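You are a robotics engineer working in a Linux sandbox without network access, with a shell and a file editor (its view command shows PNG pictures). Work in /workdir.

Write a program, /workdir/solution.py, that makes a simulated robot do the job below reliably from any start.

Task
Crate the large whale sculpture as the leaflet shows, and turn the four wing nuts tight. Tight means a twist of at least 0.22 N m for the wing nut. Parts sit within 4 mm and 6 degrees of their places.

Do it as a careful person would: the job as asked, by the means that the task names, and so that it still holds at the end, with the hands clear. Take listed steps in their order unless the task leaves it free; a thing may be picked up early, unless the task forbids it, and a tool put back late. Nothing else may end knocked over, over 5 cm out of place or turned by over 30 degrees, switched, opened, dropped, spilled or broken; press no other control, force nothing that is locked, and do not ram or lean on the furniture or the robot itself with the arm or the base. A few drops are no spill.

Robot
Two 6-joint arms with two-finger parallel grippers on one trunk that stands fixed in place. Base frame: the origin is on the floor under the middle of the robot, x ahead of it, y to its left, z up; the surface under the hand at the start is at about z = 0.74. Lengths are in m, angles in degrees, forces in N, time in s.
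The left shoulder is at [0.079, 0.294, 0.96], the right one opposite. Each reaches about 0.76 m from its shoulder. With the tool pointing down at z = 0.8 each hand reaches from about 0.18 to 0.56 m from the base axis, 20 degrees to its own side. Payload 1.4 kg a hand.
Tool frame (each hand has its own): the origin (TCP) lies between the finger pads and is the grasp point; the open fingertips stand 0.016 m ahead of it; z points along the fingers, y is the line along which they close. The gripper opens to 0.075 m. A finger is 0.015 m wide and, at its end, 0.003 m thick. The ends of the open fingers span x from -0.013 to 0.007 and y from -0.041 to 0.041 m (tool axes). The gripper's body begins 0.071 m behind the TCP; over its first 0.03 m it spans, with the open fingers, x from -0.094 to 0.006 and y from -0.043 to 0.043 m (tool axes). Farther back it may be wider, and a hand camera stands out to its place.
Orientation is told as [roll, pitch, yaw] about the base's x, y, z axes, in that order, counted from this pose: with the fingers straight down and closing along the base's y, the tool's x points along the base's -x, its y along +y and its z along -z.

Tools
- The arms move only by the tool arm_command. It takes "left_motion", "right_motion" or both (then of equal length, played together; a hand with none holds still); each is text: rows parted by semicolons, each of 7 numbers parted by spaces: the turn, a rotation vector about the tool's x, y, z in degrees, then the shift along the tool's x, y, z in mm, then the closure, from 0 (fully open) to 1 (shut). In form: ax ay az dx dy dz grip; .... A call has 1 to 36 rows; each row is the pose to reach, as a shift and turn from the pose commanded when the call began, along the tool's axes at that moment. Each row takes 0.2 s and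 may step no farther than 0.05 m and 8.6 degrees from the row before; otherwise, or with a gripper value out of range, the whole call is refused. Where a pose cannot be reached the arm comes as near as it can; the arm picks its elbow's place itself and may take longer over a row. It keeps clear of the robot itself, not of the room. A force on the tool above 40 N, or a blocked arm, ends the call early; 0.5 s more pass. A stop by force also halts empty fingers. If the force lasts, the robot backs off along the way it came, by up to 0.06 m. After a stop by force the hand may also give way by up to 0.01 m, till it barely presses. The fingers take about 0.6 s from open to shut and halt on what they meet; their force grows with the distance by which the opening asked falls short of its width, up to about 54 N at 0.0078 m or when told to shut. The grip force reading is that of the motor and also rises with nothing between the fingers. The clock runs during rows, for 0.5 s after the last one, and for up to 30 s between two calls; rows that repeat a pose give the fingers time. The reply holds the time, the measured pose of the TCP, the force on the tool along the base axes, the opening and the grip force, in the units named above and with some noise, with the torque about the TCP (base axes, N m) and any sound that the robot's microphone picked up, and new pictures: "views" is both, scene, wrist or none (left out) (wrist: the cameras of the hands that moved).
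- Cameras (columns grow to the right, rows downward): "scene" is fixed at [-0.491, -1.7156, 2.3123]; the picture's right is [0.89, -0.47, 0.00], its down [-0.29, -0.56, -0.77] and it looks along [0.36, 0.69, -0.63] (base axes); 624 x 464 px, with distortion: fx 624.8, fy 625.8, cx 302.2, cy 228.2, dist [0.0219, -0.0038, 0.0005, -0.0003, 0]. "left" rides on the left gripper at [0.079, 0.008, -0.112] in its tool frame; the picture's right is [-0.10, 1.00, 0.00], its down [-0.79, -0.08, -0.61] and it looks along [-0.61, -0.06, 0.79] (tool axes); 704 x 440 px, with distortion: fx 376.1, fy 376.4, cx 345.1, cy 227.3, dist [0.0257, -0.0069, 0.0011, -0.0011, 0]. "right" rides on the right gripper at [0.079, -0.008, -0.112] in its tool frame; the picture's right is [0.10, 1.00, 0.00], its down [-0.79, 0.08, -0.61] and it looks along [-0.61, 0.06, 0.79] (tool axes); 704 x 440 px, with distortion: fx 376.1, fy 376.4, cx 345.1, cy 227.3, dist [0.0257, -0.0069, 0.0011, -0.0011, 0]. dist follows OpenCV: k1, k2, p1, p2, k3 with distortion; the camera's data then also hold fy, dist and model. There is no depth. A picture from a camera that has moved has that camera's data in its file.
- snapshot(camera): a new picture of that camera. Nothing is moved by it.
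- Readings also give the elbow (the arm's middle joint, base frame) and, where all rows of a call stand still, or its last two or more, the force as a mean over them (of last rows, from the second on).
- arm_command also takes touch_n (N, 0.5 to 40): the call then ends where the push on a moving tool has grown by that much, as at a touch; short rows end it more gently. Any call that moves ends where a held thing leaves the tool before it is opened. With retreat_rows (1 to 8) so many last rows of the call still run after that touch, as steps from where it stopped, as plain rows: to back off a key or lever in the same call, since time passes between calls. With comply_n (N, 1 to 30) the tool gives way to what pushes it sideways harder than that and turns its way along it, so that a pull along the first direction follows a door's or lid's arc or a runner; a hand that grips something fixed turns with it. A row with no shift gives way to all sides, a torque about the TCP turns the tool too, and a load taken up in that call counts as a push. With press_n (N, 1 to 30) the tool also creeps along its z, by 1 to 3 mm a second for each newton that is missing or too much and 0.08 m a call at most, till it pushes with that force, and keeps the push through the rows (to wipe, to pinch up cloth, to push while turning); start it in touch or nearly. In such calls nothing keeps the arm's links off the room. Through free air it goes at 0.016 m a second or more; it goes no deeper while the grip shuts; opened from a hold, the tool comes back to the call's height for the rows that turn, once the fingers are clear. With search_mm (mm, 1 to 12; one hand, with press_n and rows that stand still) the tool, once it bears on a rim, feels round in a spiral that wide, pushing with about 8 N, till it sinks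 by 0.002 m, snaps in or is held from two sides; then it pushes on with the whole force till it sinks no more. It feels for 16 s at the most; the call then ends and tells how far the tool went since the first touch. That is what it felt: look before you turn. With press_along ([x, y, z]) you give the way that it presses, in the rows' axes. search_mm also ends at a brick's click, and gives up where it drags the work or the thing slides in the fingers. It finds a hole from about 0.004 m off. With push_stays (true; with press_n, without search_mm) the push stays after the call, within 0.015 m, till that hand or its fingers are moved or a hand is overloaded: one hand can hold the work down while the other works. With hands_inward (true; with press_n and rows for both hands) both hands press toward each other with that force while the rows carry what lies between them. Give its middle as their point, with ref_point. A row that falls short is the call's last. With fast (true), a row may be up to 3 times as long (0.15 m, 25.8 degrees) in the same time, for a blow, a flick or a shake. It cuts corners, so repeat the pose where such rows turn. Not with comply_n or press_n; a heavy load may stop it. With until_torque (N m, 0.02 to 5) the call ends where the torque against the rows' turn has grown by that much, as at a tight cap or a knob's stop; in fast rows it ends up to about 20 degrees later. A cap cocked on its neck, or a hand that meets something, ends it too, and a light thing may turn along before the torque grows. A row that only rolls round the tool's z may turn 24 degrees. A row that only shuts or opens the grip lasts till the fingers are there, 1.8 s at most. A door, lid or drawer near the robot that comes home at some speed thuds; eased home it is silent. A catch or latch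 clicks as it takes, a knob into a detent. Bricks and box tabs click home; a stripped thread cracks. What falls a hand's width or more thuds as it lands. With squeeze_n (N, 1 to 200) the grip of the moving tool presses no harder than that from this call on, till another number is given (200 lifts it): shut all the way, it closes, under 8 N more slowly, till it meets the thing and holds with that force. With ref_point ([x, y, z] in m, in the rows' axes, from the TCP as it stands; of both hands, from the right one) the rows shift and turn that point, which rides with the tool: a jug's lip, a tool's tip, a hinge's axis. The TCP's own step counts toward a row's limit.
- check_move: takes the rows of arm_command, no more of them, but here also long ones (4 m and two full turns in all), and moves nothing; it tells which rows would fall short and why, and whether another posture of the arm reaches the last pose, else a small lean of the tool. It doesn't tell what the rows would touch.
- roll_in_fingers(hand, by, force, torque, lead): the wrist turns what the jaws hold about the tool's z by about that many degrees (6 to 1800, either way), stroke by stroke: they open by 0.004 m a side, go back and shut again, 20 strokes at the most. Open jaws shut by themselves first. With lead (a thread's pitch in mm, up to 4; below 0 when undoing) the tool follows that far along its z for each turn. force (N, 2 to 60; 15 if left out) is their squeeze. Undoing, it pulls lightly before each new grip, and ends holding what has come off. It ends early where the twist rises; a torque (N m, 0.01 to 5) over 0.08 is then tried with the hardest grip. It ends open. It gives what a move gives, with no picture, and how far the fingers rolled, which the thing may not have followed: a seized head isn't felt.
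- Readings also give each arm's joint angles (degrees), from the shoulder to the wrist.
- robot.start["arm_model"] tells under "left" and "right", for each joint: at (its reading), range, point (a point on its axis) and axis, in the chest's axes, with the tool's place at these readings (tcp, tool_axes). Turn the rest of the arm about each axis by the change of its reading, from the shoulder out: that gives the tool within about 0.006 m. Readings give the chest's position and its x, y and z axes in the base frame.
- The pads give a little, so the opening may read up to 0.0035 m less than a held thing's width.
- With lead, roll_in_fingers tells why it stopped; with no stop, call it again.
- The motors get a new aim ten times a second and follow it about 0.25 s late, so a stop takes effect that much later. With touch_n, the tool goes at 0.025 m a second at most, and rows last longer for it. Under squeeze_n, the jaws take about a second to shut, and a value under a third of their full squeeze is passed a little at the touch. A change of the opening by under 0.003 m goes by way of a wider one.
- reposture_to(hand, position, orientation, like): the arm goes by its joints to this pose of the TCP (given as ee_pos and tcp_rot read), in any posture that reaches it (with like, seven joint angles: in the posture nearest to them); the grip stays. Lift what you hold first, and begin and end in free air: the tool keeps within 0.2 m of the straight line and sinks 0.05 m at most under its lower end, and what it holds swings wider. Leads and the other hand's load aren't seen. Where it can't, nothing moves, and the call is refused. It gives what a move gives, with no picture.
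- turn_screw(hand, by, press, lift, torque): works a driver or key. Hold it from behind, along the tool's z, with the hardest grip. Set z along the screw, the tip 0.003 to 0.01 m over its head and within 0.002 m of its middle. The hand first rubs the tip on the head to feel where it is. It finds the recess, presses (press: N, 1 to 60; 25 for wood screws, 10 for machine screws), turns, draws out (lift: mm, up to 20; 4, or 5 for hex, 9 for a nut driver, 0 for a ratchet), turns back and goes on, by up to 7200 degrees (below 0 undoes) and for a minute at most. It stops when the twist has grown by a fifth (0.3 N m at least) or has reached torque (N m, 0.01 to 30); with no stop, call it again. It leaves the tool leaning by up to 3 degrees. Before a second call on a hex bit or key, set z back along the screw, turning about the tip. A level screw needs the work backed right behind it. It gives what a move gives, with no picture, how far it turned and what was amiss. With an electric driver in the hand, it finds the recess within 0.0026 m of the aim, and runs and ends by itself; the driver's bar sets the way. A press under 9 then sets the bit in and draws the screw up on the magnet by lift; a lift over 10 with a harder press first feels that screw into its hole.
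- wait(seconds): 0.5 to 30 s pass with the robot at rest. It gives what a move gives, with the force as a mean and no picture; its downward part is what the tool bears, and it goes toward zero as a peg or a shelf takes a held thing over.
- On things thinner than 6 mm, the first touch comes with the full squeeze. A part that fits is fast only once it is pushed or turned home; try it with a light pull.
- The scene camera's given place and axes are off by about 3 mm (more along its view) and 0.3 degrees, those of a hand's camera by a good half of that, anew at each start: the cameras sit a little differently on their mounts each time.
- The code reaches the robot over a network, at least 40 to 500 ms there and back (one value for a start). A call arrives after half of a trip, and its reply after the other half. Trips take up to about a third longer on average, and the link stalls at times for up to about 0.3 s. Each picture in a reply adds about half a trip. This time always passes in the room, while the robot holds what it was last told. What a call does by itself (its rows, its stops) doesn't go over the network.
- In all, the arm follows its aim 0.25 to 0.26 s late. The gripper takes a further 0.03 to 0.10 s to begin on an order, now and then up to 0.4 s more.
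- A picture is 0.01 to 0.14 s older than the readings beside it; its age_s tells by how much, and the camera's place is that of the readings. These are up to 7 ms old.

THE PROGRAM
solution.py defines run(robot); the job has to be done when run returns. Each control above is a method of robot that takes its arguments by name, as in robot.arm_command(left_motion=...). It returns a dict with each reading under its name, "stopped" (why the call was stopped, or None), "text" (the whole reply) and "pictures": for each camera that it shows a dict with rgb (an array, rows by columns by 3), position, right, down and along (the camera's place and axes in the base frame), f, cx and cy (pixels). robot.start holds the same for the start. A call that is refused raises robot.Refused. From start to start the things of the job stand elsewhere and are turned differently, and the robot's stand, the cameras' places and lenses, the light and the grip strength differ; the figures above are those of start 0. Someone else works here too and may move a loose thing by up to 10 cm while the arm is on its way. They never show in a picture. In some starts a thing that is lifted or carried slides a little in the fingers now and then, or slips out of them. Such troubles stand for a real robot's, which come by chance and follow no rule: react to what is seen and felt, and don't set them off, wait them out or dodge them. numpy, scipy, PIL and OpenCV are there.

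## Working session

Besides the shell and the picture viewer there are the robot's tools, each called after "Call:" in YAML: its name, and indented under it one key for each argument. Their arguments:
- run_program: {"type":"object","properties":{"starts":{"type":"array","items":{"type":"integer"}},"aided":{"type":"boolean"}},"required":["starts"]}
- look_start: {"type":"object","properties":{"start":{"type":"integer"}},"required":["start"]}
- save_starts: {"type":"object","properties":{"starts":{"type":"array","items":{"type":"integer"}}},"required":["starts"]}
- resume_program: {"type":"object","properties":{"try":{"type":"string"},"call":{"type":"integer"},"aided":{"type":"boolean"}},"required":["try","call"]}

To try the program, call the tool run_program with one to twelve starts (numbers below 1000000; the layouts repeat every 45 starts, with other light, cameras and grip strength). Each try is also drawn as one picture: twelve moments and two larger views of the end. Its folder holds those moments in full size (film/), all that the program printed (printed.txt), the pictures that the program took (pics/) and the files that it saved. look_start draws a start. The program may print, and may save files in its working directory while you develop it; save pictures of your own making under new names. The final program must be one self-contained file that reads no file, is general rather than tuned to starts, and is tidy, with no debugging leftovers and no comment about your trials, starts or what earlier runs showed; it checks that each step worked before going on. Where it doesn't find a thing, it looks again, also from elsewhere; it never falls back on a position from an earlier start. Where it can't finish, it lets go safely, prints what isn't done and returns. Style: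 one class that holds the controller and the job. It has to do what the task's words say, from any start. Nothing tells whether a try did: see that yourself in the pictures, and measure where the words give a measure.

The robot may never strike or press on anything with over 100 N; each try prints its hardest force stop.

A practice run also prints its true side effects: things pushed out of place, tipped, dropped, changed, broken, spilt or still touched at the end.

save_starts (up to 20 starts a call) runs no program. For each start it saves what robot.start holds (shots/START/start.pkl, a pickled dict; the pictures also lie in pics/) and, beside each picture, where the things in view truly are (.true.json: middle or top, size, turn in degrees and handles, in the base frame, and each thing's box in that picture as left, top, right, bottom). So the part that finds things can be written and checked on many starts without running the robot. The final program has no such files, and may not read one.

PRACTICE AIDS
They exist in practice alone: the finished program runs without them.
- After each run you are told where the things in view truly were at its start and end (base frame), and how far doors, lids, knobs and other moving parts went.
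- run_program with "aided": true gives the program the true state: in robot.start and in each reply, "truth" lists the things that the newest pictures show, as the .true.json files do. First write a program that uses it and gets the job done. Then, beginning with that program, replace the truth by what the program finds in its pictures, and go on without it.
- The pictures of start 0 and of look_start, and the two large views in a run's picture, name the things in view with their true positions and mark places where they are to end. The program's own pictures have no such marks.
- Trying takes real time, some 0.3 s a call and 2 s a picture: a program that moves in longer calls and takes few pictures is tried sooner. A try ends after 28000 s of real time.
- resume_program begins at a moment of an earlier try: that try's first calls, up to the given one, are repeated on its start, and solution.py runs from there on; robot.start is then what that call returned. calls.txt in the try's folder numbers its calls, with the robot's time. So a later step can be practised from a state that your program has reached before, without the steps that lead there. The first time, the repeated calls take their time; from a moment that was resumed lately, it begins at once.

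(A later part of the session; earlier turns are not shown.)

```bash
cd /workdir && cat src/i_carry.py
```

```text
    # ------------------------------------------------------------ picking up

    def loosen(self, thing, cov):
        """Widens the filter's doubt about a thing that may have moved."""
        self.P[thing.at:thing.at + 6, thing.at:thing.at + 6] += cov

    def slipping(self, thing, shift_mm, turn_deg):
        """The covariance of a held thing's sliding between the pads, which is mostly downward."""
        down = self.tool(thing.arm)[2, :3]
        axes = turn(EY * np.arctan2(down[0], down[2]))
        A = adjoint(inv(thing.T) @ pose(apply(thing.T, thing.pinch)))
        return A @ spread(np.array([0.4, 0.1, 1]) * shift_mm, np.array([0.1, 1, 0.1]) * turn_deg, axes) @ A.T

    def look(self, arm, thing):
        """Takes a picture and corrects the filter by the base and by what is seated near the thing."""
        view = self.picture(arm)
        self.track(view, self.base)
        marks = [t for t in self.things if t.seat and among(t.part, (self.kit.post, self.kit.lid)) and t is not thing]
        for mark in sorted(marks, key=lambda t: norm(t.T[:3, 3] - self.where(thing)[:3, 3]))[:2]:
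            self.track(view, mark)
        return view

    def masks_for(self, views, thing):
        """Brings the views' places up to date, and gives the part of each in which the thing may show."""
        for view in views:
            view.T = self.tool(view.arm) @ view.arm.mount
        return [view.free & 1 - self.cover(view, thing) for view in views]

    def search(self, views, thing, cov, guesses=(), likely=None):
        """Searches the views widely for a thing, round where it is thought to be and round other guesses; likely is a pose
        that stands unless another is clearly better. The filter follows the outcome; tells whether that is a sure find."""
        shape, others, fits = thing.part.shape, self.scenery(thing), []
        masks = self.masks_for(views, thing)

        def fit_near(T, cov, searches):
            starts = [climb(lambda tries, blur: self.support(views, shape, tries, blur, masks), T, cov * size, blurs)[0]
                      for size, blurs in searches]
            found = [fit_shape(views, shape, T, cov, others, (3, 2, 2), start) for start in [T, *starts]]
            for fit in found:
                step = offset(T, fit.T)
                fit.merit = fit.share * fit.seen / (fit.seen + 10) - 0.005 * step @ np.linalg.solve(cov, step)
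            return found

        if likely is not None:
            snug = spread(thing.part.snug[:3], thing.part.snug[3:])
            favourite = max(fit_near(likely, snug, [(1, (2, 1))]), key=lambda fit: fit.merit)
            favourite.merit += 0.1
            fits.append(favourite)
        cov = cov + spread(0.3, 0.1)
        for T in [self.where(thing), *guesses] if not fits or favourite.merit < 0.95 else ():
            fits += [fit for fit in fit_near(T, cov, ((0.2, (4, 2, 1)), (1, (8, 4, 2, 1)), (1, (4, 2, 1))))
                     if gaps_to(others, apply(fit.T, shape.edges[::2, :3]), 0.0, 1 * MM).min() > -2.2 * MM]
        best = max(fits, key=lambda fit: fit.merit, default=Record(share=0.0))
        self.note(views[0].arm, "search %s" % ["%.2f/%.0f" % (f.share, f.seen) for f in fits[:1] + [best] if f.share], np.zeros(0))
        favoured = likely is not None and best is favourite
        if best.share < (0.52 if favoured else 0.6) or best.seen < 10:
            return False
        self.reset(thing, inv(self.tool(thing.arm)) @ best.T if thing.arm else best.T, snug if favoured else cov, thing.arm)
        return favoured or self.agree([self.track(view, thing, start=self.where(thing)) for view in views])

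    @staticmethod
    def agree(fits):
        """Whether some view has found the thing and none that shows it well has failed to."""
        return any(fit.found for fit in fits) and all(fit.share > 0.68 or fit.seen < 25 for fit in fits)

    def check_bench(self, view, but):
        """Marks the loose things that ought to be in the view and are not."""
        for thing in self.things:
            if len(thing.part.grasps) and thing is not but and not thing.seat and not thing.arm:
                if norm(thing.T[:3, 3] - view.T[:3, 3]) < 0.35:
                    fit = self.track(view, thing)
                    thing.lost = not fit.found if fit.found or fit.seen > 40 and fit.share < 0.4 else thing.lost

    def is_gone(self, view, thing):
        """Tracks a loose thing, and tells whether the view shows that it is no longer there."""
        fit = self.track(view, thing)
        bare = self.colours(view)["mat"][cells(view, project(view, apply(thing.T, thing.part.shape.core)))].mean() > 0.1
        rough_fit = thing.part is self.kit.whale and fit.share > 0.4 and not bare
        return not fit.found and not rough_fit and fit.seen > 12

    def pick(self, move):
        """Comes to the thing in two looks, grips it and lifts it."""
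        arm, thing, part = move.arm, move.thing, move.thing.part
        first = thing.T
        self.make_room(arm, self.readings_for(arm, np.array([shifted(first @ move.reach, EZ * up) for up in (0, move.lift)])))
        near = first @ move.reach @ pose(EZ * -STANDOFF)
        far = self.readings_for(arm, shifted(near @ pose(np.outer((-0.05, -0.025, 0), EZ)), EZ * 0.04))
        for q in far[np.isfinite(strain(far)) & (self.clearance(arm, far, OPEN, self.obstacles()) > 15 * MM)][:1]:
            self.travel(arm, q, OPEN)
            view = self.look(arm, thing)
            self.loosen(thing, self.resting(thing.T, 1, 1))
            thing.lost = self.is_gone(view, thing)
            self.check_bench(view, thing)
            if any(t.lost and norm(t.T[:3, 3] - first[:3, 3]) < 0.2 for t in self.things):
                raise RuntimeError("something near the " + part.name + " has moved")
        self.travel(arm, self.readings_for(arm, thing.T @ move.reach @ pose(EZ * -STANDOFF)), move.opening)
        view = self.look(arm, thing)
        self.loosen(thing, self.resting(thing.T, 0.3, 0.3))
        thing.lost = self.is_gone(view, thing)
        if thing.lost:
            raise RuntimeError("the " + part.name + " is not where it was")
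        goal = thing.T @ move.reach
        self.settle(arm, goal @ pose(EZ * -STANDOFF), 2.5 * MM, tries=1)
        if self.slide(arm, goal, 10 * MM) not in (None, FELL_SHORT) or self.settle(arm, goal, 0.8 * MM, tries=2) > 5 * MM:
            self.slide(arm, goal @ pose(EZ * -STANDOFF))
            thing.lost = True
            raise RuntimeError("the hand met something on its way to the " + part.name)
        seen = inv(self.tool(arm)) @ thing.T
        self.set_opening(arm, 0.0)
        if arm.width < 0.75 * part.widths[move.grasp] - 2 * MM:
            self.set_opening(arm, move.opening)
            self.back_off(arm)
            thing.lost = True
            raise RuntimeError("the fingers did not get hold of the " + part.name)
        self.claim(arm, thing, move.grasp)
        self.slide(arm, shifted(self.tool(arm), EZ * move.lift), 12 * MM)
        if arm.width > thing.width + 2 * MM:
            self.reset(thing, seen, spread(1.5, 5), arm)
            raise RuntimeError("the " + part.name + " sits askew in the fingers")
        self.check_hold(arm, 1.0, 2.0)

    def claim(self, arm, thing, k):
        """The shut fingers are taken to have squared the thing between them, save a nut, which they hold by its round hub."""
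        part, seen = thing.part, inv(self.tool(arm)) @ self.where(thing)
        thing.grasp, thing.pinch, thing.width, planned = part.grasps[k], part.pinches[k], part.widths[k], inv(part.grasps[k])
        by_hub = part is self.kit.nut and 10 * MM < thing.width < 20 * MM
        shift = (apply(seen, thing.pinch) - apply(planned, thing.pinch)) * (1, 0, 1)
        askew = rotvec(seen[:3, :3] @ planned[:3, :3].T)
        yaw = np.clip(askew @ planned[:3, 2], -20 * DEG, 20 * DEG) * by_hub
        held = shifted(swung(planned, askew * EY, apply(planned, thing.pinch)), shift) @ about(2, yaw)
        thing.seat, arm.held = None, thing
        self.reset(thing, held, spread(0.4, np.array([0.6, 0.6, 8 if by_hub else 0.6])), arm)
        self.loosen(thing, self.slipping(thing, 0.8, 1.0))

    def hand_over(self, giver, meeting, k):
        """Holds the thing out at the meeting pose, where the other hand takes it by its grasp k."""
        taker, thing = self.other(giver), giver.held
        grasp, width = thing.part.grasps[k], thing.part.widths[k]
        self.park(taker)
        self.travel(giver, self.readings_for(giver, self.tool_for(giver, meeting)))
        self.check_hold(giver, 1.5, 3.0)
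        self.travel(taker, self.readings_for(taker, self.where(thing) @ grasp @ pose(EZ * -1.5 * STANDOFF)), width + 1.3 * PLAY)
        for back in (0.7 * STANDOFF, 0):
            self.check_hold(giver, 0.3, 0.5, [giver, taker])
            self.slide(taker, self.where(thing) @ grasp @ pose(EZ * -back), 8 * MM)
        self.settle(taker, self.where(thing) @ grasp, 1 * MM, tries=2)
        self.set_opening(taker, 0.0)
        if not 0.75 * width - 2 * MM < taker.width < width + 2 * MM:
            self.set_opening(taker, width + 2 * PLAY)
            self.back_off(taker)
            raise RuntimeError("the " + taker.name + " hand did not get hold of the " + thing.part.name)
        giver.held = None
        self.claim(taker, thing, k)
        self.set_opening(giver, giver.width + 1.2 * PLAY)
        self.back_off(giver, 1.5 * STANDOFF)
        self.check_hold(taker, 1.5, 3.0, [giver, taker])

    def feel_hold(self, arm):
        """Fingers that have shut altogether have lost their thing."""
        if arm.held and arm.width < 1.3 * MM:
            thing = self.drop_claim(arm)
            thing.lost = True
            raise RuntimeError("the " + thing.part.name + " has slipped out of the fingers")

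    def check_hold(self, arm, shift_mm, turn_deg, cameras=None):
        """Makes sure that the arm still holds its thing, and sees how it now sits in the fingers."""
        thing, views = arm.held, [self.look(camera, arm.held) for camera in cameras or [arm]]
        self.feel_hold(arm)
        self.loosen(thing, self.slipping(thing, shift_mm, turn_deg))
        return self.agree([self.track(view, thing) for view in views]) or self.search(views, thing, self.slipping(thing, 4, 8))

    def drop_claim(self, arm):
        """The thing that the arm held is taken to stay where it is now."""
        thing, T = arm.held, self.where(arm.held)
        arm.held = None
        self.reset(thing, T, spread(1.0, 1.0))
        return thing

    # ------------------------------------------------------------ putting down

    @staticmethod
    def tool_for(arm, T):
        """The tool's pose that puts the held thing at T."""
        return T @ inv(arm.held.T)

    def post_helper(self, arm, T, tools):
        """Brings the other hand's camera to where it sees the held thing at T from the side, clear of these tool poses.
        Gives the arms whose cameras then show the thing."""
        helper, part, beside = self.other(arm), arm.held.part, self.readings_for(arm, tools)
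        points = apply(T, part.shape.middle + (part.shape.half + 2 * MM) * CUBE)
        points[:, 2] = np.clip(points[:, 2], points[:, 2].min() + 6 * MM, points[:, 2].min() + 30 * MM)
        own = unit(points.mean(0) - apply(tools[-1], arm.mount[:3, 3]))

        def slant(sights):
            end_on = (sights @ T[:3, 0]) ** 2 * self.is_slat(part)
            return 1.5 * (sights @ own) ** 2 + 3 * (sights[:, 2] + 0.55) ** 2 + 2.5 * end_on

        goal = None if part is self.kit.nut else self.vantage(helper, points, (0.2, 0.25, 0.31, 0.38, 0.46), slant, beside)
        if goal is not None:
            with suppress(RuntimeError):
                if norm(goal - helper.q) > 0:
                    self.travel(helper, goal, 0.0)
                return [helper, arm]
        self.make_room(arm, beside)
        return [arm]

    def is_slat(self, part):
        return among(part, (self.kit.long, self.kit.short))

    def true_seat(self, seat):
        """A slat's place is between the grooves of its two posts, as they stand."""
        if not self.is_slat(seat.part):
            return seat.T
        ends = []
        for sign in (-1, 1):
            end = apply(seat.T, EX * sign * seat.part.shape.half[0])
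            post = min(self.of_kind(self.kit.post), key=lambda t: norm(t.T[:2, 3] - end[:2]))
            grooves = apply(post.T, np.array([(x, y, z) for x, y in ((11, 0), (0, 11)) for z in (0, 95)]) * MM)
            ends.append(min(grooves, key=lambda p: norm(p - (*end[:2], POST_TOP * MM))))
        along = ends[1] - ends[0]
        return pose((*np.mean(ends, 0)[:2], seat.T[2, 3]), turn(EZ * np.arctan2(along[1], along[0])))

    def bear(self, arm, poses, points, forces):
        """Takes the held thing through poses, one a row, while it bears with forces on these points of each row."""
        tools = self.tool_for(arm, poses)
        torques = np.cross(points - tools[:, None, :3, 3], forces)
        if self.drive(arm, self.readings_for(arm, tools), push=np.c_[forces.sum(1), torques.sum(1)]):
            raise RuntimeError("the " + arm.name + " arm was stopped with the " + arm.held.part.name)

    def bear_down(self, arm, poses, forces):
        self.bear(arm, poses, apply(poses, arm.held.part.shape.middle)[:, None], np.outer(forces, -EZ)[:, None])

    def misses(self, thing, seat, way):
        """Where the two ends of a held thing's foot are, relative to their places in the mouth of its seat."""
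        ends = np.outer((-1, 1), EX) * (seat.part.shape.half[0] if seat.part is not self.kit.nut else 3 * MM)
        return apply(inv(self.in_mouth(self.true_seat(seat), seat, 0, 0)) @ self.where(thing) @ inv(way), ends) - ends

    def lift_out(self, arm, seat, way):
        self.slide(arm, shifted(self.tool(arm), EZ * max(8 * MM - self.misses(arm.held, seat, way)[:, 2].min(), 0)), 6 * MM)

    def dip_rows(self, seat, end, corner):
        """The poses in which a part goes into its seat by this lower corner first, and the points and forces with which it bears."""
        sx, sy = corner
        keys = np.cumsum(DIP[:, 0])
        rows = np.stack([np.interp(np.arange(keys[-1] + 1), keys, column) for column in DIP[:, 1:].T], 1)
        heights, gaps, short, share = np.maximum(rows[:, :2] * MM, -seat.rise), rows[:, 2:4] * MM, rows[:, 4] * MM, rows[:, 5]
        corners = seat.part.shape.half * [(sx, sy, 0), (-sx, sy, 0)]
        length = norm(corners[0] - corners[1])
        T = (about(2, sx * sy * np.diff(gaps)[:, 0] / length) @ about(1, sx * np.diff(heights)[:, 0] / length)
             @ about(0, -sy * ROLL * share + end.lean * (1 - share)))
        T = shifted(T, corners[0] + np.c_[-sx * short, -sy * gaps[:, 0], heights[:, 0]] - apply(T, corners[0]))
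        mouth = self.in_mouth(self.true_seat(seat), seat, 0, 0)
        forces = np.insert(rows[:, 6:], 3, 0, 1).reshape(-1, 2, 3) * (sx, sy, -1) @ mouth[:3, :3].T
        return mouth @ T @ end.way, apply(mouth @ T, corners), forces

    def dip_corners(self, arm, seat, end):
        """The corners by which the arm can bring its part into the seat, the handiest first."""
        corners, costs = [(sx, sy) for sx in (1, -1) for sy in (1, -1) if sy * end.lean <= 0], []
        for corner in corners:
            poses, points, _ = self.dip_rows(seat, end, corner)
            postures = self.readings_for(arm, self.tool_for(arm, poses[:-3:3]))
            gap = self.clearance(arm, postures, arm.width, self.obstacles(), beside=PARKED).min()
            lever = norm(points[0, 0] - apply(poses[0], arm.held.pinch))
            costs.append(strain(postures, -90).max() + max(6 - gap / MM, 0) / 3 + 5 * lever)
        return [corners[k] for k in np.argsort(costs) if costs[k] < min(costs) + 1.5]

    def dip(self, arm, seat, end, cameras, corners):
        """Feeds a flat part into its seat. The joints stick and slip by more than its play, so it is tipped, set in by one
        corner and pushed against the seat's walls, and only then righted."""
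        thing, depth = arm.held, min(0.66 * seat.rise, 6 * MM)
        for attempt in range(6):
            poses, points, forces = self.dip_rows(seat, end, corners[attempt % len(corners)])
            if attempt:
                self.lift_out(arm, seat, end.way)
                self.slide(arm, self.tool_for(arm, shifted(poses[0], EZ * 4 * MM)), 8 * MM)
                self.check_hold(arm, 0.5, 1.0, cameras)
            levers = norm((points - apply(poses, thing.pinch)[:, None]) * (1, 1, 0))
            forces[..., 2] *= np.minimum(1, 0.09 / levers)
            self.bear(arm, poses, points, forces)
            felt = self.misses(thing, seat, end.way)
            self.note(arm, "felt", felt)
            self.check_hold(arm, 0.5, 1.0, cameras)
            miss = self.misses(thing, seat, end.way)
            self.note(arm, "dip %s" % (corners[attempt % len(corners)],), miss)
            wedged = seat.part is self.kit.cradle and (felt + miss)[:, 2].max() < -1.6 * MM
            if (wedged or (miss[:, 2] < -depth).all()) and (np.abs(miss[:, :2]) < 3.5 * MM).all():
                return
        raise RuntimeError("the " + thing.part.name + " does not go into its place")

    def peck(self, arm, seat, way, cameras):
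        """Sets a part lightly on its rods, again and again and round about the aim, till it goes on."""
        thing, lead, mouth, nut = arm.held, np.zeros(3), self.in_mouth(seat.T, seat, 0, 0), seat.part is self.kit.nut
        shares, sunk = np.array([0, 0, 0.2, 0.4, 0.6, 0.75, 0.9, 1, 1]), -2 * MM
        for attempt in range(25):
            miss = self.misses(thing, seat, way)
            self.note(arm, "peck", miss)
            if attempt and (miss[:, 2] < sunk).all() and (self.is_caught(arm) if nut else (np.abs(miss[:, :2]) < 3.5 * MM).all()):
                return
            if attempt and nut:
                sunk = np.clip(miss[:, 2].mean() - 3.3 * MM, sunk, 0.5 * MM)
            miss = self.misses(thing, seat, way)
            if not attempt or np.abs(miss[:, :2]).max() > 7 * MM:
                if attempt:
                    self.lift_out(arm, seat, way)
                self.slide(arm, self.tool_for(arm, shifted(mouth @ way, EZ * 5 * MM)), 6 * MM)
                self.check_hold(arm, 0.15, 0.15, cameras)
                miss = self.misses(thing, seat, way)
            aside = turn(EZ * 2.4 * attempt) @ EX * 0.3 * MM * np.sqrt(max(attempt - 2, 0) % 14)
            poses = mouth @ pose(aside + lead + np.outer(4 - 7 * shares, EZ) * MM) @ way
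            poses[0] = shifted(self.where(thing), EZ * max(3 * MM - miss[:, 2].min(), 0))
            self.bear_down(arm, poses, np.clip(2.5 * shares - 1.5, 0, 1) * 3)
            if self.misses(thing, seat, way)[:, 2].mean() < -1.5 * MM or attempt % 3 == 2:
                self.check_hold(arm, 0.5, 1.0, cameras)
            astray = np.clip(self.misses(thing, seat, way).mean(0) - aside, -2.5 * MM, 2.5 * MM)
            lead = np.clip(lead - 0.35 * astray * (1, 1, 0), -3 * MM, 3 * MM)
        raise RuntimeError("the " + thing.part.name + " does not go into its place")

    def is_caught(self, arm):
        """Whether the held thing has gone on a rod: the arm then cannot swing it aside."""
        before = self.where(arm.held)[:3, 3]
        swing = np.eye(6)[0] * 14 * MM / norm((before - self.frames(arm)[0][:3, 3])[:2])
        swing *= (1, -1)[self.clearance(arm, arm.q + np.outer((1, -1), swing), arm.width, self.obstacles()).argmax()]
        self.drive(arm, arm.q + np.outer((0, 0.3, 0.6, 1, 1), swing), push=np.r_[-1.0 * EZ, 0, 0, 0])
        self.note(arm, "swing", (self.where(arm.held)[:3, 3] - before)[None])
        return norm((self.where(arm.held)[:3, 3] - before)[:2]) < 4.5 * MM

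    def note(self, *arguments):
        pass

    def let_go(self, arm, play=0.7 * PLAY):
        """Opens the fingers a little and draws them back."""
        self.set_opening(arm, arm.held.width + play)
        self.drop_claim(arm)
        self.back_off(arm)

    def back_off(self, arm, far=STANDOFF):
        path = self.line(arm, self.tool(arm) @ pose(EZ * -far))
        self.follow(arm, path, 10 * MM)
        self.arrive(arm, path[-1])

    def put_in(self, arm, seat, end):
        """Carries the held thing to its seat and lets it go there."""
        thing, middle = arm.held, seat.part.shape.middle
        way = end.way @ about(2, yaw_of(thing.grasp @ thing.T) * (seat.part is self.kit.nut))
        corners = self.dip_corners(arm, seat, end) if self.is_slat(seat.part) or seat.part is self.kit.cradle else None
        above = shifted(self.dip_rows(seat, end, corners[0])[0][0], EZ * 6 * MM) if corners else shifted(seat.T @ way, EZ * (seat.rise + 12 * MM))
        hover, low = self.tool_for(arm, above), self.tool_for(arm, self.in_mouth(seat.T, seat, end.drop - seat.rise, end.lean) @ way)
        self.travel(arm, self.readings_for(arm, hover))
        cameras = self.post_helper(arm, shifted(seat.T @ way, EZ * seat.rise), np.array([low, low @ pose(EZ * -STANDOFF), hover]))
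        self.check_hold(arm, 1.5, 3.0, cameras)
        if seat.part is self.kit.whale:
            self.slide(arm, self.tool_for(arm, shifted(seat.T, EZ * 6 * MM)), 6 * MM)
            self.check_hold(arm, 0.3, 0.5, cameras)
        elif corners:
            self.dip(arm, seat, end, cameras, corners)
        else:
            self.peck(arm, seat, way, cameras)
        top = (apply(self.where(thing), middle) - apply(seat.T, middle))[2]
        heights = np.r_[np.linspace(top, end.drop, 2 + int(abs(top - end.drop) / (5 * MM)))[1:], [end.drop] * 4]
        poses = np.array([self.in_mouth(self.true_seat(seat), seat, height - seat.rise, end.lean) @ way for height in heights])
        self.bear_down(arm, poses, np.r_[np.zeros(len(heights) - 4), 1.5, 3, 3, 0] * (end.drop == 0))
        self.note(arm, "bottom", offset(poses[-1], self.where(thing)).reshape(2, 3) * [[1], [MM / DEG]])
        if seat.part is self.kit.nut:
            return self.start_thread(arm, seat, way)
        self.let_go(arm)
        self.confirm(thing, seat, cameras)
        for _ in range(5):
            if self.is_stuck(thing, seat):
                self.confirm(thing, seat, [self.tamp(thing, seat)])

    def confirm(self, thing, seat, cameras):
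        """Sees where a thing that was let go has come to rest, and counts its seat as filled if that is the place."""
        shape, slat = thing.part.shape, self.is_slat(thing.part)
        most = 18 if slat else 5 if thing.part is self.kit.cradle else 0
        heights = np.arange(0, apply(thing.T, shape.middle)[2] - apply(seat.T, shape.middle)[2] + 5 * MM, 2.5 * MM)
        pitches = pose(shape.middle) @ about(1, np.arange(-most, most + 1) * DEG) @ pose(-shape.middle)
        for other in self.of_kind(self.kit.post) if slat else ():
            self.loosen(other, spread(0.3, 0.5))
        for other in [None, *self.arms]:
            if other and not self.look_at(other, apply(seat.T, shape.middle + shape.half * CUBE), (0.25, 0.32, 0.4)):
                continue
            views = [self.look(camera, thing) for camera in ([other] if other else cameras)]
            place = self.true_seat(seat)
            hung = shifted(place @ pitches, np.outer(np.r_[0, heights], EZ)[:, None]).reshape(-1, 4, 4)
            hung = hung[varied(hung, -self.support(views, shape, hung, 2, self.masks_for(views, thing)), 3)]
            thing.lost = not self.search(views, thing, spread(2.0, 3.0), hung, place)
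            self.note(cameras[-1], "left", np.array([apply(thing.T, shape.middle) - apply(place, shape.middle), thing.T[2, :3] * MM / DEG]))
            if not thing.lost and self.sits(thing, seat):
                self.reset(thing, thing.T, spread(0.3, 0.3))
                thing.seat, seat.thing = seat, thing
                return
            if other and self.is_stuck(thing, seat):
                return

    def is_stuck(self, thing, seat):
        """Whether the thing is a slat that is in the grooves of its seat, but not down."""
        astray = apply(inv(seat.T) @ thing.T, thing.part.shape.middle)[:2]
        return self.is_slat(thing.part) and not thing.lost and not thing.seat and norm(astray) < 6 * MM and abs(thing.T[2, 1]) < 0.2

    def tamp(self, thing, seat):
        """Presses with shut fingertips on the higher end of a stuck slat; gives the arm that did it."""
        shape = thing.part.shape
        points = apply(thing.T, shape.middle + (shape.half - (30 * MM, shape.half[1], 4.5 * MM)) * CUBE)
        top = points[points[:, 2].argmax()]
        depth = np.clip(top[2] - seat.T[2, 3] - 39.5 * MM, 0, 25 * MM)
        turns = np.array([tool_turn(heading, tilt, yaw) for heading in range(-90, 91, 15) for tilt in range(5, 46, 10)
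                          for yaw in range(-120, 121, 30)])
        tips = apply(pose(R=turns), np.array([(x, y, 16) for x in (6.5, -5) for y in (3, -3)]) * MM)
        weights = np.exp(-tips[..., 2:] / (1.5 * MM))
        tools = pose(top - EZ * depth - (tips * weights).sum(1) / weights.sum(1), turns)
        table = self.make_table(thing, np.repeat([0, 1], len(tools)), np.tile(tools, (1, 2, 1, 1)), PLAY, depth + 14 * MM, 0.0, 4)
        cost, column, _ = self.cheapest([table])
        if not np.isfinite(cost):
            raise RuntimeError("no hand can press the stuck slat down")
        arm, goal = self.arms[column // len(tools)], table.tools[0, column]
        above = shifted(goal, EZ * (depth + 14 * MM))
        self.travel(arm, self.readings_for(arm, above), 0.0)
        self.look(arm, thing)
        self.settle(arm, above, 1 * MM, tries=2)
        poses = shifted(goal, np.outer(np.r_[np.linspace(depth + 10 * MM, 0, 8), 0, 0, 0], EZ))
        self.drive(arm, self.readings_for(arm, poses), push=np.outer(np.r_[np.zeros(8), 2, 4, 4], np.r_[-EZ, 0, 0, 0]))
        self.note(arm, "tamp", np.array([top, (self.tool(arm) - goal)[:3, 3]]))
        self.slide(arm, above)
        return arm

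    def sits(self, thing, seat):
        """Whether the thing is at the seat's place, in any of its poses that look alike."""
        part, T = thing.part, thing.T
        turned = min(norm(offset(seat.T @ twin, T)[3:]) for twin in part.twins)
        return norm(apply(T, part.shape.middle) - apply(seat.T, part.shape.middle)) < 3.2 * MM and turned < seat.slant

    def put_down(self, arm, spot):
        """Leaves the held thing on the bench."""
        thing = arm.held
        self.travel(arm, self.readings_for(arm, self.tool_for(arm, shifted(spot, EZ * 18 * MM))))
        self.check_hold(arm, 1.5, 3.0)
        self.bear_down(arm, shifted(spot, np.outer((14, 9, 5, 2, 0, 0, 0, 0, 0), EZ) * MM), (0, 0, 0, 0, 0.5, 1.5, 2, 2, 0.5))
        self.note(arm, "down", offset(spot, self.where(thing)).reshape(2, 3) * [[1], [MM / DEG]])
        self.let_go(arm, PLAY * (2 if self.clearance(arm, arm.q, thing.width + 2 * PLAY, self.obstacles()) > 1 * MM else 1))
        self.reset(thing, pose((*thing.T[:2, 3], spot[2, 3]), spot[:3, :3]), self.resting(spot, 2, 2))
        thing.lost = self.is_gone(self.look(arm, thing), thing)
        thing.stopovers += 1

    def carry(self, move):
        """Makes a move; if it fails, its grasp and those like it are less welcome from then on."""
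        arm, grasps = move.arm, move.thing.part.grasps
        try:
            self.pick(move)
            if move.meeting is not None:
                self.hand_over(arm, move.meeting, move.second)
                arm = self.other(arm)
            if move.seat:
                self.put_in(arm, move.seat, move.end)
            else:
                self.put_down(arm, move.spot)
        except RuntimeError:
            apart = norm(offset(grasps[move.grasp], grasps) / np.repeat([0.03, 25 * DEG], 3))
            move.thing.grudges.reshape(2, -1)[int(move.arm is self.right)] += 2.5 * np.exp(-apart ** 2)
            raise
```

```bash
cd /workdir && cat src/j_nuts.py src/k_run.py src/h_plan.py
```

```text
    # ------------------------------------------------------------ the wing nuts

    def start_thread(self, arm, seat, way):
        """Gives the held nut a first turn on its rod, as far as the hand can go, and lets it go."""
        nut, poses = arm.held, seat.T @ about(2, np.arange(0, 91, 6) * -DEG) @ way
        postures = self.readings_for(arm, self.tool_for(arm, poses) @ pose(np.outer((0, -STANDOFF), EZ))[:, None])
        usable = np.isfinite(strain(postures).sum(0)) & (self.clearance(arm, postures[0], nut.width + PLAY, self.obstacles()) > 1.5 * MM)
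        count = max(np.cumprod(usable).sum(), 1)
        self.bear_down(arm, poses[np.r_[:count, count - 1]], np.r_[np.full(count, 3.0), 0])
        self.let_go(arm)
        self.reset(nut, poses[count - 1], spread(0.5, 5))
        nut.seat, seat.thing = seat, nut

    def plan_stroke(self, nut):
        """The arm that can turn the nut farthest in one grip, and its tool's poses over the nut's foot, clockwise."""
        yaws, best = about(2, np.arange(240, -241, -5) * DEG), (-np.inf, None, None)
        for arm in self.arms:
            for tilt in range(-10, 61, 5):
                R = tool_turn(0, tilt)
                lowest = apply(pose(R=R), np.array([(6.5, 0, 16), (-5, 0, 16)]) * MM)[:, 2].min()
                tools = yaws @ pose(-(R @ (-1.5, 0, 10)) * (MM, MM, 0) + EZ * (3 * MM - lowest), R)
                postures = np.array([self.readings_for(arm, shifted(tools, (*nut.seat.T[:2, 3], z * MM))) for z in NUT_TRAVEL])
                costs = strain(postures, 3).max(0)
                usable = np.isfinite(costs)
                if usable.any():
                    usable[usable] = self.clearance(arm, postures[1, usable], AROUND_NUT, self.obstacles(nut), beside=PARKED) > 2 * MM
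                for first in np.flatnonzero(usable):
                    last = first + np.cumprod(usable[first:first + 34]).sum()
                    worth = 5 * (last - first) - 0.1 * abs(tilt) - 8 * costs[first:last].max()
                    best = max(best, (worth, arm, tools[first:last]), key=lambda option: option[0])
        if best[1] is None or len(best[2]) < 12:
            raise RuntimeError("no hand can turn one of the nuts")
        return best[1:]

    def see_nut(self, arm, nut):
        """Finds the turn and the height of a nut on its rod; tells whether it is there."""
        view = self.look(arm, nut)
        view.T = self.tool(arm) @ arm.mount
        heights = np.arange(NUT_TRAVEL[1] - 1, NUT_TRAVEL[0] + 3)
        tries = np.array([flat(*nut.seat.T[:2, 3] / MM, z, yaw) for z in heights for yaw in range(0, 180, 5)])
        scores = self.support([view], nut.part.shape, tries, 2)
        self.reset(nut, tries[scores.argmax()], spread(np.array([0.4, 0.4, 1.5]), np.array([1.0, 1.0, 6])))
        return self.track(view, nut).found

    def twist(self, arm, nut):
        """The torque with which the hand turns the nut clockwise, as the motors tell it."""
        return arm.torque[2] + np.cross(self.tool(arm)[:3, 3] - nut.seat.T[:3, 3], arm.force)[2]

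    def screw_down(self, seat):
        """Turns a nut down its rod, stroke by stroke, and tight."""
        nut = seat.thing
        arm, tools = self.plan_stroke(nut)
        height, idle, missed = float(np.clip(nut.T[2, 3] / MM, *NUT_TRAVEL[::-1])), [0.06], 0

        def stroke():
            return shifted(tools, (*seat.T[:2, 3], height * MM))

        self.make_room(arm, self.readings_for(arm, stroke()))
        nears = self.readings_for(arm, stroke() @ pose(EZ * -STANDOFF))
        start = (strain(nears, -30) + np.linspace(0, 1, len(nears))).argmin()
        self.travel(arm, nears[start], AROUND_NUT)
        self.see_nut(arm, nut)
        self.slide(arm, stroke()[start], 10 * MM)
        try:
            for count in range(650 // len(tools) + 4):
                back = self.readings_for(arm, stroke()[np.r_[self.place_in(arm, tools):0:-4, 0]])
                if self.drive(arm, back, 1 - AROUND_NUT / OPEN, wait=True, fast=True):
                    raise RuntimeError("the hand was stopped beside a nut")
                if count % 4 == 3 or missed:
                    if self.see_nut(arm, nut):
                        height = max((height + nut.T[2, 3] / MM) / 2, NUT_TRAVEL[1])
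                    elif missed > 1:
                        break
                seat.done = self.wind(arm, nut, stroke(), height - NUT_TRAVEL[1], idle)
                if seat.done:
                    break
                missed = missed + 1 if arm.width < 8 * MM else 0
                height = max(height - PITCH * len(tools) * 5 / 360, NUT_TRAVEL[1])
        finally:
            self.set_opening(arm, AROUND_NUT)
            self.back_off(arm)
        seen = self.see_nut(arm, nut)
        self.note(arm, "tight", nut.T[None, :3, 3])
        if not seen and not seat.done:
            seat.thing, nut.seat, nut.lost = None, None, True
            raise RuntimeError("a nut has come off its rod")
        seat.done = seat.done and not (seen and nut.T[2, 3] > (NUT_TRAVEL[1] + 2.5) * MM)
        if not seat.done:
            raise RuntimeError("a nut is not yet down and tight")

    def place_in(self, arm, tools):
        """The index of the pose in tools that is turned most like the arm's tool."""
        return int(norm(offset(self.tool(arm), tools)[:, 3:]).argmin())

    def wind(self, arm, nut, tools, left, idle):
        """Grips the nut and turns it through these tool poses, in shorter steps when few millimetres of thread are left and
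        when it grows stiff. idle collects the twists of free running. Tells whether the nut has come tight."""
        postures, place = self.readings_for(arm, tools), 0
        self.set_opening(arm, 0.0)
        for _ in range(len(tools) + 5):
            running = max(np.median(idle), 0.05)
            extra = self.twist(arm, nut) - running
            self.note(arm, "twist %.1f %d %.2f" % (left, place, extra), offset(tools[place], self.tool(arm)).reshape(2, 3) * [[1], [MM / DEG]])
            if extra > TIGHT:
                self.call("wait", seconds=0.5)
                if self.twist(arm, nut) - running > TIGHT - 0.05:
                    return arm.width > 8 * MM
            elif extra < 0.12 and place:
                idle.append(extra + running)
            if place == len(tools) - 1:
                break
            last = min(place + (1 if extra > 0.12 else 7 if left < 0.9 else 11 if left < 2 else len(tools)), len(tools) - 1)
            rows = postures[np.r_[place + 3:last:3, last]]
            guard = dict(until_torque=0.5) if len(rows) > 4 else {}
            stopped = self.drive(arm, rows, hold=1, push=np.r_[-2 * EZ * (left > 3.3), 0, 0, 0], fast=len(rows) > 1, **guard)
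            place = self.place_in(arm, tools) if stopped else last
        return False

    # ------------------------------------------------------------ the job

    def shelves(self, area):
        """Where within an area something may come to lie: each place's corners and height."""
        places = [(area, TABLE * MM)]
        for thing in self.things:
            if thing.part.deck is not None and not thing.lost:
                corners = apply(thing.T, np.vstack(thing.part.shape.corners))[:, :2]
                within = np.array([np.maximum(corners.min(0), area[0]), np.minimum(corners.max(0), area[1])])
                if (within[0] < within[1]).all():
                    places.append((within, thing.T[2, 3] + thing.part.deck * MM))
        return places

    def refind(self, thing):
        """Searches for a thing that is not where it was thought to be: near that place first, then everywhere."""
        points, part = grid(self.bench, 15 * MM, (TABLE + 2) * MM), thing.part
        was, views = thing.T[:3, 3].copy(), []
        self.reset(thing, pose(-EZ), spread(1, 1))
        wishes = np.exp(-(norm(points[:, :2] - was[:2]) / 0.11) ** 2)
        for reach in (0.14, 0.2, 0.3, 1.0, 1.0):
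            self.keep_high(part is not self.kit.nut)
            views += [self.scan(points, wishes) for _ in range(2 if reach < 1 else 3)]
            for _ in range(0 if reach < 0.2 else 2):
                self.inspect(views, [part], was, reach)
            self.keep_high(False)
            area = np.clip(was[:2] + [[-reach], [reach]], *self.bench + [[-0.015], [0.015]])
            found = [fit for rests in (part.rests[:1], part.rests[1:]) if rests
                     for within, level in self.shelves(area) for fit in self.detect(views, part, rests, within, level=level)]
            if found:
                T = max(found, key=lambda fit: fit.merit).T
                self.reset(thing, T, self.resting(T, 3, 2))
                thing.lost = False
                return
            wishes = wishes + 0.3 * (norm(points[:, :2] - was[:2]) < 1.5 * reach)

    def free_hands(self):
        """Stands whatever a hand still holds on the bench."""
        for arm in self.arms:
            if arm.held:
                self.check_hold(arm, 1.5, 3.0)
                self.slide(arm, shifted(self.tool(arm), EZ * self.lift_of(arm.held)), 8 * MM)
                self.put_down(arm, self.spot_for(arm))

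    def advance(self, seats):
        """One move toward finishing these seats."""
        part = seats[0].part
        self.keep_high(False)
        self.free_hands()
        for thing in [t for t in self.things if t.lost and (t.T[2, 3] > -0.5 or t.part is part)]:
            self.refind(thing)
            if thing.lost and thing.part is part:
                raise LookupError("a " + part.name + " cannot be found")
        loose_nuts = [seat for seat in seats if seat.thing and seat.part is self.kit.nut]
        if loose_nuts:
            return self.screw_down(loose_nuts[0])
        move = None if seats[0].foreseen else self.plan_ahead(seats)
        for seat in seats if move is None else ():
            seat.foreseen = True
        move = move or self.plan([seat for seat in seats if seat.part is part])
        if not np.isfinite(move.cost):
            raise LookupError("no hand can bring a " + part.name + " to its place")
        self.carry(move)
        if move.seat and move.seat.thing:
            move.seat.done = part is not self.kit.nut

    def do_step(self, name):
        seats, troubles = self.steps[name], 0
        for _ in range(4 * len(seats) + 8):
            left = [seat for seat in seats if not seat.done]
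            if not left:
                return
            try:
                self.advance(left)
            except (RuntimeError, self.robot.Refused) as trouble:
                print(f"{name}: {trouble}")
                troubles += 1
                if troubles > 7:
                    break
        raise RuntimeError(f"the {name} could not be put right")

    def do_job(self):
        try:
            self.survey()
            for name in self.steps:
                self.do_step(name)
        except (RuntimeError, LookupError, self.robot.Refused) as trouble:
            print("Giving up:", trouble)
        self.stand_clear()
        left = [name for name, seats in self.steps.items() if not all(seat.done for seat in seats)]
        print("Not done: " + ", ".join(left) if left else "The whale is crated and the four wing nuts are tight.")

    def stand_clear(self):
        """Puts down what the hands hold and folds the arms away."""
        for action in (self.free_hands, lambda: self.park(self.left), lambda: self.park(self.right)):
            try:
                action()
            except (RuntimeError, self.robot.Refused) as trouble:
                print("Standing clear:", trouble)


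def run(robot):
    Crater(robot).do_job()

    # ------------------------------------------------------------ choosing grasps

    def reach_costs(self, arm, tools, rise, care):
        """How awkward it is to hold something at these tool poses, to lift it by rise and to back off from it.
        With more care, postures near the ends of the joints' range cost more."""
        costs = np.full(tools.shape[:-2], np.inf)
        wrists = apply(tools, (-0.044, 0, -0.1663))
        some = ((tools[..., 2, 2] < 0.1) & (apply(tools, (0.083, 0, -0.118))[..., 2] > (TABLE + 15) * MM)
                & (norm(wrists - self.frames(arm)[0][:3, 3]) < 0.62))
        some[some] = np.isfinite(strain(joints_for(arm.side, inv(self.root(arm)) @ tools[some]), -12))
        if some.any():
            rise = np.broadcast_to(rise, some.shape)[some]
            poses = np.array([tools[some], shifted(tools[some], np.outer(rise, EZ)), tools[some] @ pose(EZ * -STANDOFF)])
            postures = self.readings_for(arm, poses)
            twisted = np.abs(postures - postures[0]).max((0, 2)) > 60 * DEG
            worst = strain(postures).max(0)
            costs[some] = np.where(twisted, np.inf, worst + care * worst ** 2 + 0.5 * (1 + tools[some][:, 2, 2]))
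        return costs

    def room_costs(self, arm, tools, openings, rise, scenery, least):
        """How tight it is for the hand at these tool poses, on the way to them and on the way up from them."""
        poses = [tools @ pose(EZ * -back) for back in np.linspace(0, STANDOFF, 4)]
        poses += [shifted(tools, np.outer(rise * up, EZ)) for up in np.linspace(0, 1, 2 + int(rise.max() / 0.02))[1:]]
        openings = openings - np.where(np.arange(len(poses)) < 4, 0, PLAY)[:, None]
        gaps = self.clearance(arm, self.readings_for(arm, np.array(poses)), openings, scenery, beside=PARKED).min(0)
        return np.select([gaps > 1 * MM, gaps > least], [2 * np.maximum(1 - gaps / (8 * MM), 0) ** 2, SQUEEZE + 4 - gaps / MM], np.inf)

    def make_table(self, thing, arms, tools, openings, rise, extra, care=1, least=1 * MM):
        """Choices of a tool pose, in rows and columns; the room for the hand is checked only for the promising ones."""
        arms, openings, rise, extra = (np.broadcast_to(a, tools.shape[:2]) for a in (arms, openings, rise, extra))
        table = Record(thing=thing, arms=arms, tools=tools, openings=openings, rise=rise, least=least, costs=extra.copy(),
                       checked=np.zeros(arms.shape, bool))
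        for a, arm in enumerate(self.arms):
            own = (arms == a) & np.isfinite(extra)
            table.costs[own] += self.reach_costs(arm, tools[own], rise[own], care)
        return table

    def cheapest(self, tables, extra=0.0, without=()):
        """The column for which the tables' best rows cost the least together: that cost, the column and those rows."""
        while True:
            totals = extra + sum(table.costs.min(0) for table in tables)
            columns = np.argsort(totals)[:min(30, np.isfinite(totals).sum())]
            if not len(columns):
                return np.inf, 0, [0] * len(tables)
            rows = [table.costs[:, columns].argmin(0) for table in tables]
            if all(table.checked[row[0], columns[0]] for table, row in zip(tables, rows)):
                return totals[columns[0]], columns[0], [row[0] for row in rows]
            for table, row in zip(tables, rows):
< truncated lines 271-295 >
... - 0.5 * PLAY)
            clear = (gaps_to([(part.shape, pose())], apply(G, middles), radii, 1 * MM).min(1) > 0) | (norm(skew) == 0)
            clear &= (np.abs(skew) < part.most_skew + 0.1 * DEG).all(1)
            turned = thing.T @ G @ inv(part.grasps)
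            if norm(skew) and abs(thing.T[2, :3] @ unit(skew)) > 0.9:
                corners = apply(turned[clear], part.shape.edges[::12, :3])
                clear[clear] = gaps_to(self.obstacles(thing), corners, 0.0, 5 * MM).min(1, initial=1.0) > 2 * MM
            tools.append(thing.T @ G)
            openings.append(opening)
            extra.append(np.where(clear, norm(skew) * 5 + (norm(skew) > 0), np.inf))
        return self.make_table(thing, np.repeat([0, 1], len(part.grasps)), np.tile(tools, (1, 2, 1, 1)), np.tile(openings, 2),
                               self.lift_of(thing), np.tile(extra + part.costs, 2) + thing.grudges, least=-3 * MM)

    def ways_in(self, thing, seat):
        """The table for putting a thing in its seat: a row for each way round and each pose at which it may be let go."""
        part = thing.part
        turns = about(2, np.arange(0, 180, 15) * DEG) if part is self.kit.nut else [pose()]
        ends = [Record(way=T @ twin, drop=drop, lean=lean) for drop, lean in seat.releases for T in turns for twin in part.twins]
        targets = np.array([self.in_mouth(seat.T, seat, end.drop - seat.rise, end.lean) @ end.way for end in ends])
        drops, leans = np.array([[[end.drop], [abs(end.lean)]] for end in ends]).transpose(1, 0, 2)
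        extra = drops / (20 * MM) + (drops > 0) + leans / (3 * DEG) + np.tile(np.where(part.rough, np.inf, part.costs), 2)
        table = self.make_table(thing, np.repeat([0, 1], len(part.grasps)), np.tile(targets[:, None] @ part.grasps, (1, 2, 1, 1)),
                                np.tile(part.widths + PLAY, 2), seat.rise - drops + 8 * MM, extra, care=8)
        table.ends = ends
        return table

    @staticmethod
    def in_mouth(T, seat, height, lean):
        """The pose of a part whose seat is at T, at a height over the seat's mouth and leaning on its rim."""
        return shifted(T, EZ * seat.rise) @ about(0, lean) @ pose(EZ * height)

    def make_move(self, cost, out, column, **goal):
        """A move that picks a thing up and takes it to a seat, to a spot or to the other hand."""
        row = np.where(out.checked, out.costs, np.inf)[:, column].argmin()
        return Record(cost=cost, thing=out.thing, arm=self.arms[out.arms[row, column]], opening=out.openings[row, column],
                      reach=inv(out.thing.T) @ out.tools[row, column], grasp=column % len(out.thing.part.grasps),
                      lift=out.rise[row, column], **{"seat": None, "spot": None, "meeting": None, **goal})

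    def move_to_seat(self, out, seat, way):
        cost, column, rows = self.cheapest([out, way])
        return self.make_move(cost, out, column, seat=seat, end=way.ends[rows[1]])

    def spots(self, thing, rest):
        """Poses at which the thing could stay for a while in this way of resting, with the cost of each."""
        shape = thing.part.shape
        places = grid(np.array([(self.bench[0, 0] + 0.04, -0.42), (0.2, 0.46)]), 25 * MM, TABLE * MM)
        tries = shifted(about(2, np.arange(0, 360, 15) * DEG) @ rest, places[:, None]).reshape(-1, 4, 4)
        skin = np.vstack([shape.core[:10], shape.edges[::1 + len(shape.edges) // 40, :3]])
        for points in (skin[:4], skin):
            points = apply(tries, points)
            gaps = np.minimum(gaps_to([(self.room, pose()), *self.obstacles(thing)], points, 0.0, 30 * MM),
                              points[..., 0] - self.bench[0, 0] - 10 * MM).min(1)
            tries, gaps = tries[gaps > 10 * MM], gaps[gaps > 10 * MM]
        return tries, 1 - gaps / (30 * MM)

    def good_columns(self, table, count=12, standing=False):
        """For each arm, some well-differing columns of a table that have room for the hand; with standing, only those whose
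        grasp lets the part be stood on the bench."""
        part = table.thing.part
        middles, radii = spread_hand(self.right.balls, part.widths + PLAY)
        barred = np.tile(np.where(standing & ((apply(part.grasps, middles)[..., 2] - radii).min(1) < 0), np.inf, 0), 2)
        columns = np.flatnonzero(np.isfinite(table.costs.min(0) + barred))
        for _ in range(3):
            self.check_room(table, table.costs[:, columns].argmin(0), columns)
        costs = np.where(table.checked, table.costs, np.inf).min(0) + barred
        return [a * len(part.grasps) + k for a, own in enumerate(costs.reshape(2, -1)) for k in varied(part.grasps, own, count)]

    def move_to_spot(self, out, ways, firsts):
        """The first of two moves to the seats of ways: the thing is picked up by one of the columns firsts and stood on the bench."""
        thing, part = out.thing, out.thing.part
        spots, extra = self.spots(thing, pose())
        halves = [[(column, np.where(out.checked, out.costs, np.inf)[:, column].min()) for column in firsts],
                  [(column, way.costs[:, column].min()) for way in ways for column in self.good_columns(way, 8, True)]]
        if not all(halves) or not len(spots):
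            return NO_MOVE
        tables = []
        for half in halves:
            columns, costs = map(np.array, zip(*half))
            arms, grasps = np.divmod(columns, len(part.grasps))
            tables.append(self.make_table(thing, arms[:, None], spots @ part.grasps[grasps, None], part.widths[grasps, None] + PLAY,
                                          20 * MM, (costs + 0.5 * part.costs[grasps])[:, None]))
        cost, spot, rows = self.cheapest(tables, extra)
        return self.make_move(cost + (9 if self.is_slat(part) else 3) + 3 * thing.stopovers, out, firsts[rows[0]], spot=spots[spot])

    def handy_spot(self, thing, arm, held, width, rest, shun=EZ):
        """The cost and the pose of the best open spot, near a shoulder and away from the point shun, at which an arm can leave
        a thing in this way of resting. held is the thing's pose in the tool's frame."""
        spots, extra = self.spots(thing, rest)
        if not len(spots):
            return np.inf, None
        far = np.min([norm(spots[:, :2, 3] - self.frames(each)[0][:2, 3]) for each in self.arms], 0)
        extra = 2 * extra + 12 * np.abs(far - 0.33) + np.where(norm(spots[:, :3, 3] - shun) < 0.22, np.inf, 0)
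        table = self.make_table(thing, int(arm is self.right), spots[None] @ inv(held), width + PLAY, 20 * MM, 0.0)
        cost, spot, _ = self.cheapest([table], extra)
        return cost, spots[spot]

    def move_aside(self, thing, shun=EZ):
        """A move that takes a thing, turned as it comes up, to where it is easy to reach, and out of the way of the point shun."""
        out, part, moves = self.ways_out(thing), thing.part, [NO_MOVE]
        for column in self.good_columns(out, 3):
            move = self.make_move(np.where(out.checked, out.costs, np.inf)[:, column].min(), out, column)
            held = inv(part.grasps[move.grasp])
            rest = grounded(part.shape, (thing.T @ move.reach @ held)[:3, :3])
            cost, move.spot = self.handy_spot(thing, move.arm, held, part.widths[move.grasp], rest, shun)
            move.cost += cost + 6
            moves.append(move)
        return cheaper(*moves)

    def move_by_hands(self, out, seats, ways):
        """A move in which one hand picks a thing up and passes it to the other, which takes it to one of the seats."""
        part, count = out.thing.part, len(out.thing.part.grasps)
        firsts = np.array(self.good_columns(out, 14), int)
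        seconds = [(k, column) for k, way in enumerate(ways) for column in self.good_columns(way, 28)]
        if not len(firsts) or not seconds:
            return NO_MOVE
        columns, meetings = np.r_[firsts, [column for _, column in seconds]], self.meetings(part)
        own = np.r_[np.where(out.checked, out.costs, np.inf).min(0)[firsts], [ways[k].costs[:, c].min() for k, c in seconds]]
        arms, grasps = np.divmod(columns, count)
        costs = own[:, None] + self.make_table(out.thing, arms[:, None], meetings @ part.grasps[grasps, None], 0.0, 0.0, 0.0).costs
        options = []
        for i in range(len(firsts)):
            for j in np.flatnonzero(arms != arms[i]):
                if j >= len(firsts) and np.isfinite(totals := costs[i] + costs[j]).any():
                    options += [(totals[m], i, j, m) for m in np.argsort(totals)[:2] if np.isfinite(totals[m])]
        apart = {}
        for cost, i, j, m in sorted(options):
            giver, taker = self.arms[arms[i]], self.arms[arms[j]]
            if (i, j) not in apart:
                apart[i, j] = self.hands_apart(part, giver, grasps[i], grasps[j])
            if apart[i, j]:
                q, p = (self.readings_for(arm, meetings[m] @ part.grasps[grasps[k]]) for arm, k in ((giver, i), (taker, j)))
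                if min(self.clearance(giver, q, 0.02, self.obstacles(), beside=p),
                       self.clearance(taker, p, 0.02, self.obstacles(), beside=q)) > -12 * MM:
                    k, column = seconds[j - len(firsts)]
                    return self.make_move(cost + 3, out, firsts[i], meeting=meetings[m], second=grasps[j], seat=seats[k],
                                          end=ways[k].ends[ways[k].costs[:, column].argmin()])
        return NO_MOVE

    def meetings(self, part):
        """Poses of a part, in the air before the robot, at which it could pass from hand to hand."""
        turns = Rotation.random(700, random_state=0).as_matrix()
        middle = np.mean([self.frames(arm)[0][:3, 3] for arm in self.arms], 0) * (1, 1, 0)
        return np.concatenate([pose(middle + place - turns @ part.shape.middle, turns)
                               for place in ((0.28, 0, 0.19), (0.28, 0.09, 0.17), (0.36, 0.03, 0.22))])

    def hands_apart(self, part, giver, first, second):
        """Whether two hands can hold a part by these grasps together, and each come and go while the other holds it."""
        hands = []
        for arm, k in ((giver, first), (self.other(giver), second)):
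            middles, radii = spread_hand(arm.balls, part.widths[k] + np.array([0, PLAY, PLAY]))
            hands.append((apply(part.grasps[k] @ pose(np.outer((0, 0.3, 1), EZ) * -STANDOFF), middles), radii))
        (a, ra), (b, rb) = hands
        wanted = (ra + np.where(ra > 7 * MM, 6, 2) * MM)[:, None] + rb + np.where(rb > 7 * MM, 6, 2) * MM
        return all((cdist(a[i], b[j]) > wanted).all() for i, j in ((0, 0), (0, 1), (0, 2), (1, 0), (2, 0)))

    def spot_for(self, arm):
        """A pose on the bench at which the arm can leave the thing that it holds, standing if that can be."""
        thing = arm.held
        for rest in [*thing.part.twins, grounded(thing.part.shape, self.where(thing)[:3, :3])]:
            cost, spot = self.handy_spot(thing, arm, thing.T, thing.width, rest)
            if np.isfinite(cost):
                return spot
        raise RuntimeError("there is no room to put the " + thing.part.name + " down")

    def loose_near(self, thing):
        """The loose parts round a thing, the nearest first."""
        loose = [other for other in self.things if len(other.part.grasps) and not other.seat and other is not thing]
        return sorted(loose, key=lambda other: norm(other.T[:3, 3] - thing.T[:3, 3]))[:6]

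    def pick_cost(self, thing, without=()):
        return self.cheapest([self.ways_out(thing)], 0, without)[0]

    def move_blocker(self, thing):
        """A move that takes away a loose neighbour which keeps the hands from the thing."""
        near = self.loose_near(thing)
        costs = np.minimum([self.pick_cost(thing, near[:count]) for count in range(len(near) + 1)], 3 * SQUEEZE)
        for k in np.argsort(np.diff(costs)):
            if costs[k + 1] < costs[k] - SQUEEZE / 2:
                move = self.move_aside(near[k], thing.T[:3, 3])
                if np.isfinite(move.cost):
                    return move
        return NO_MOVE

    def plan(self, seats):
        """The next move toward filling these seats, which all take the same part."""
        outs = [self.ways_out(thing) for thing in self.of_kind(seats[0].part) if not thing.seat]
        ways = [self.ways_in(outs[0].thing, seat) for seat in seats]
        for out in outs:
            out.ways = [Record(**{**vars(way), "thing": out.thing, "costs": way.costs.copy(), "checked": way.checked.copy()})
                        for way in ways]
        moves = [[self.move_to_seat(out, seat, way) for seat, way in zip(seats, out.ways)] for out in outs]
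        pairs = zip(*linear_sum_assignment([[min(move.cost, 9 + move.cost / 20, 20) for move in row] for row in moves]))
        best = min((moves[i][j] for i, j in pairs), key=lambda move: move.cost - 4 * (move.seat.T[0, 3] > 0))
        if best.cost > 6:
            best = cheaper(best, *[self.move_to_spot(out, out.ways, self.good_columns(out, standing=True)) for out in outs])
        if best.cost > (8 if self.is_slat(seats[0].part) else SQUEEZE):
            best = cheaper(best, *[self.move_by_hands(out, seats, out.ways) for out in outs])
        for out in outs:
            if best.cost > SQUEEZE and any(np.isfinite(way.costs.min()) for way in out.ways):
                best = cheaper(best, self.move_blocker(out.thing))
                best = best if np.isfinite(best.cost) else self.move_aside(out.thing)
        return best

    def plan_ahead(self, seats):
        """A move, if one is needed, that fetches a part before these seats are filled and bar the way to it."""
        empty = [seat for step in self.steps.values() for seat in step if not seat.thing]
        for thing in [thing for thing in self.things if len(thing.part.grasps) and not thing.seat and not thing.lost]:
            near = self.loose_near(thing)
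            with self.imagined(seats):
                cost_then = self.pick_cost(thing, near)
            if cost_then > SQUEEZE and self.pick_cost(thing, near) < cost_then - 1:
                out, own = self.ways_out(thing), [seat.part is thing.part for seat in empty].index(True)
                move = self.move_blocker(thing) if self.cheapest([out])[0] > SQUEEZE else NO_MOVE
                if move is NO_MOVE:
                    firsts = self.good_columns(out, standing=True)
                    with self.imagined(empty[:own]):
                        move = self.move_to_spot(out, [self.ways_in(thing, empty[own])], firsts)
                move = move if np.isfinite(move.cost) else self.move_aside(thing)
                if np.isfinite(move.cost):
                    return move
        return None

    @contextmanager
    def imagined(self, seats):
        """Plans made within this reckon with these seats as filled."""
        self.ghosts = [(seat.part.shape, seat.T) for seat in seats]
        try:
            yield
        finally:
            self.ghosts = []
```

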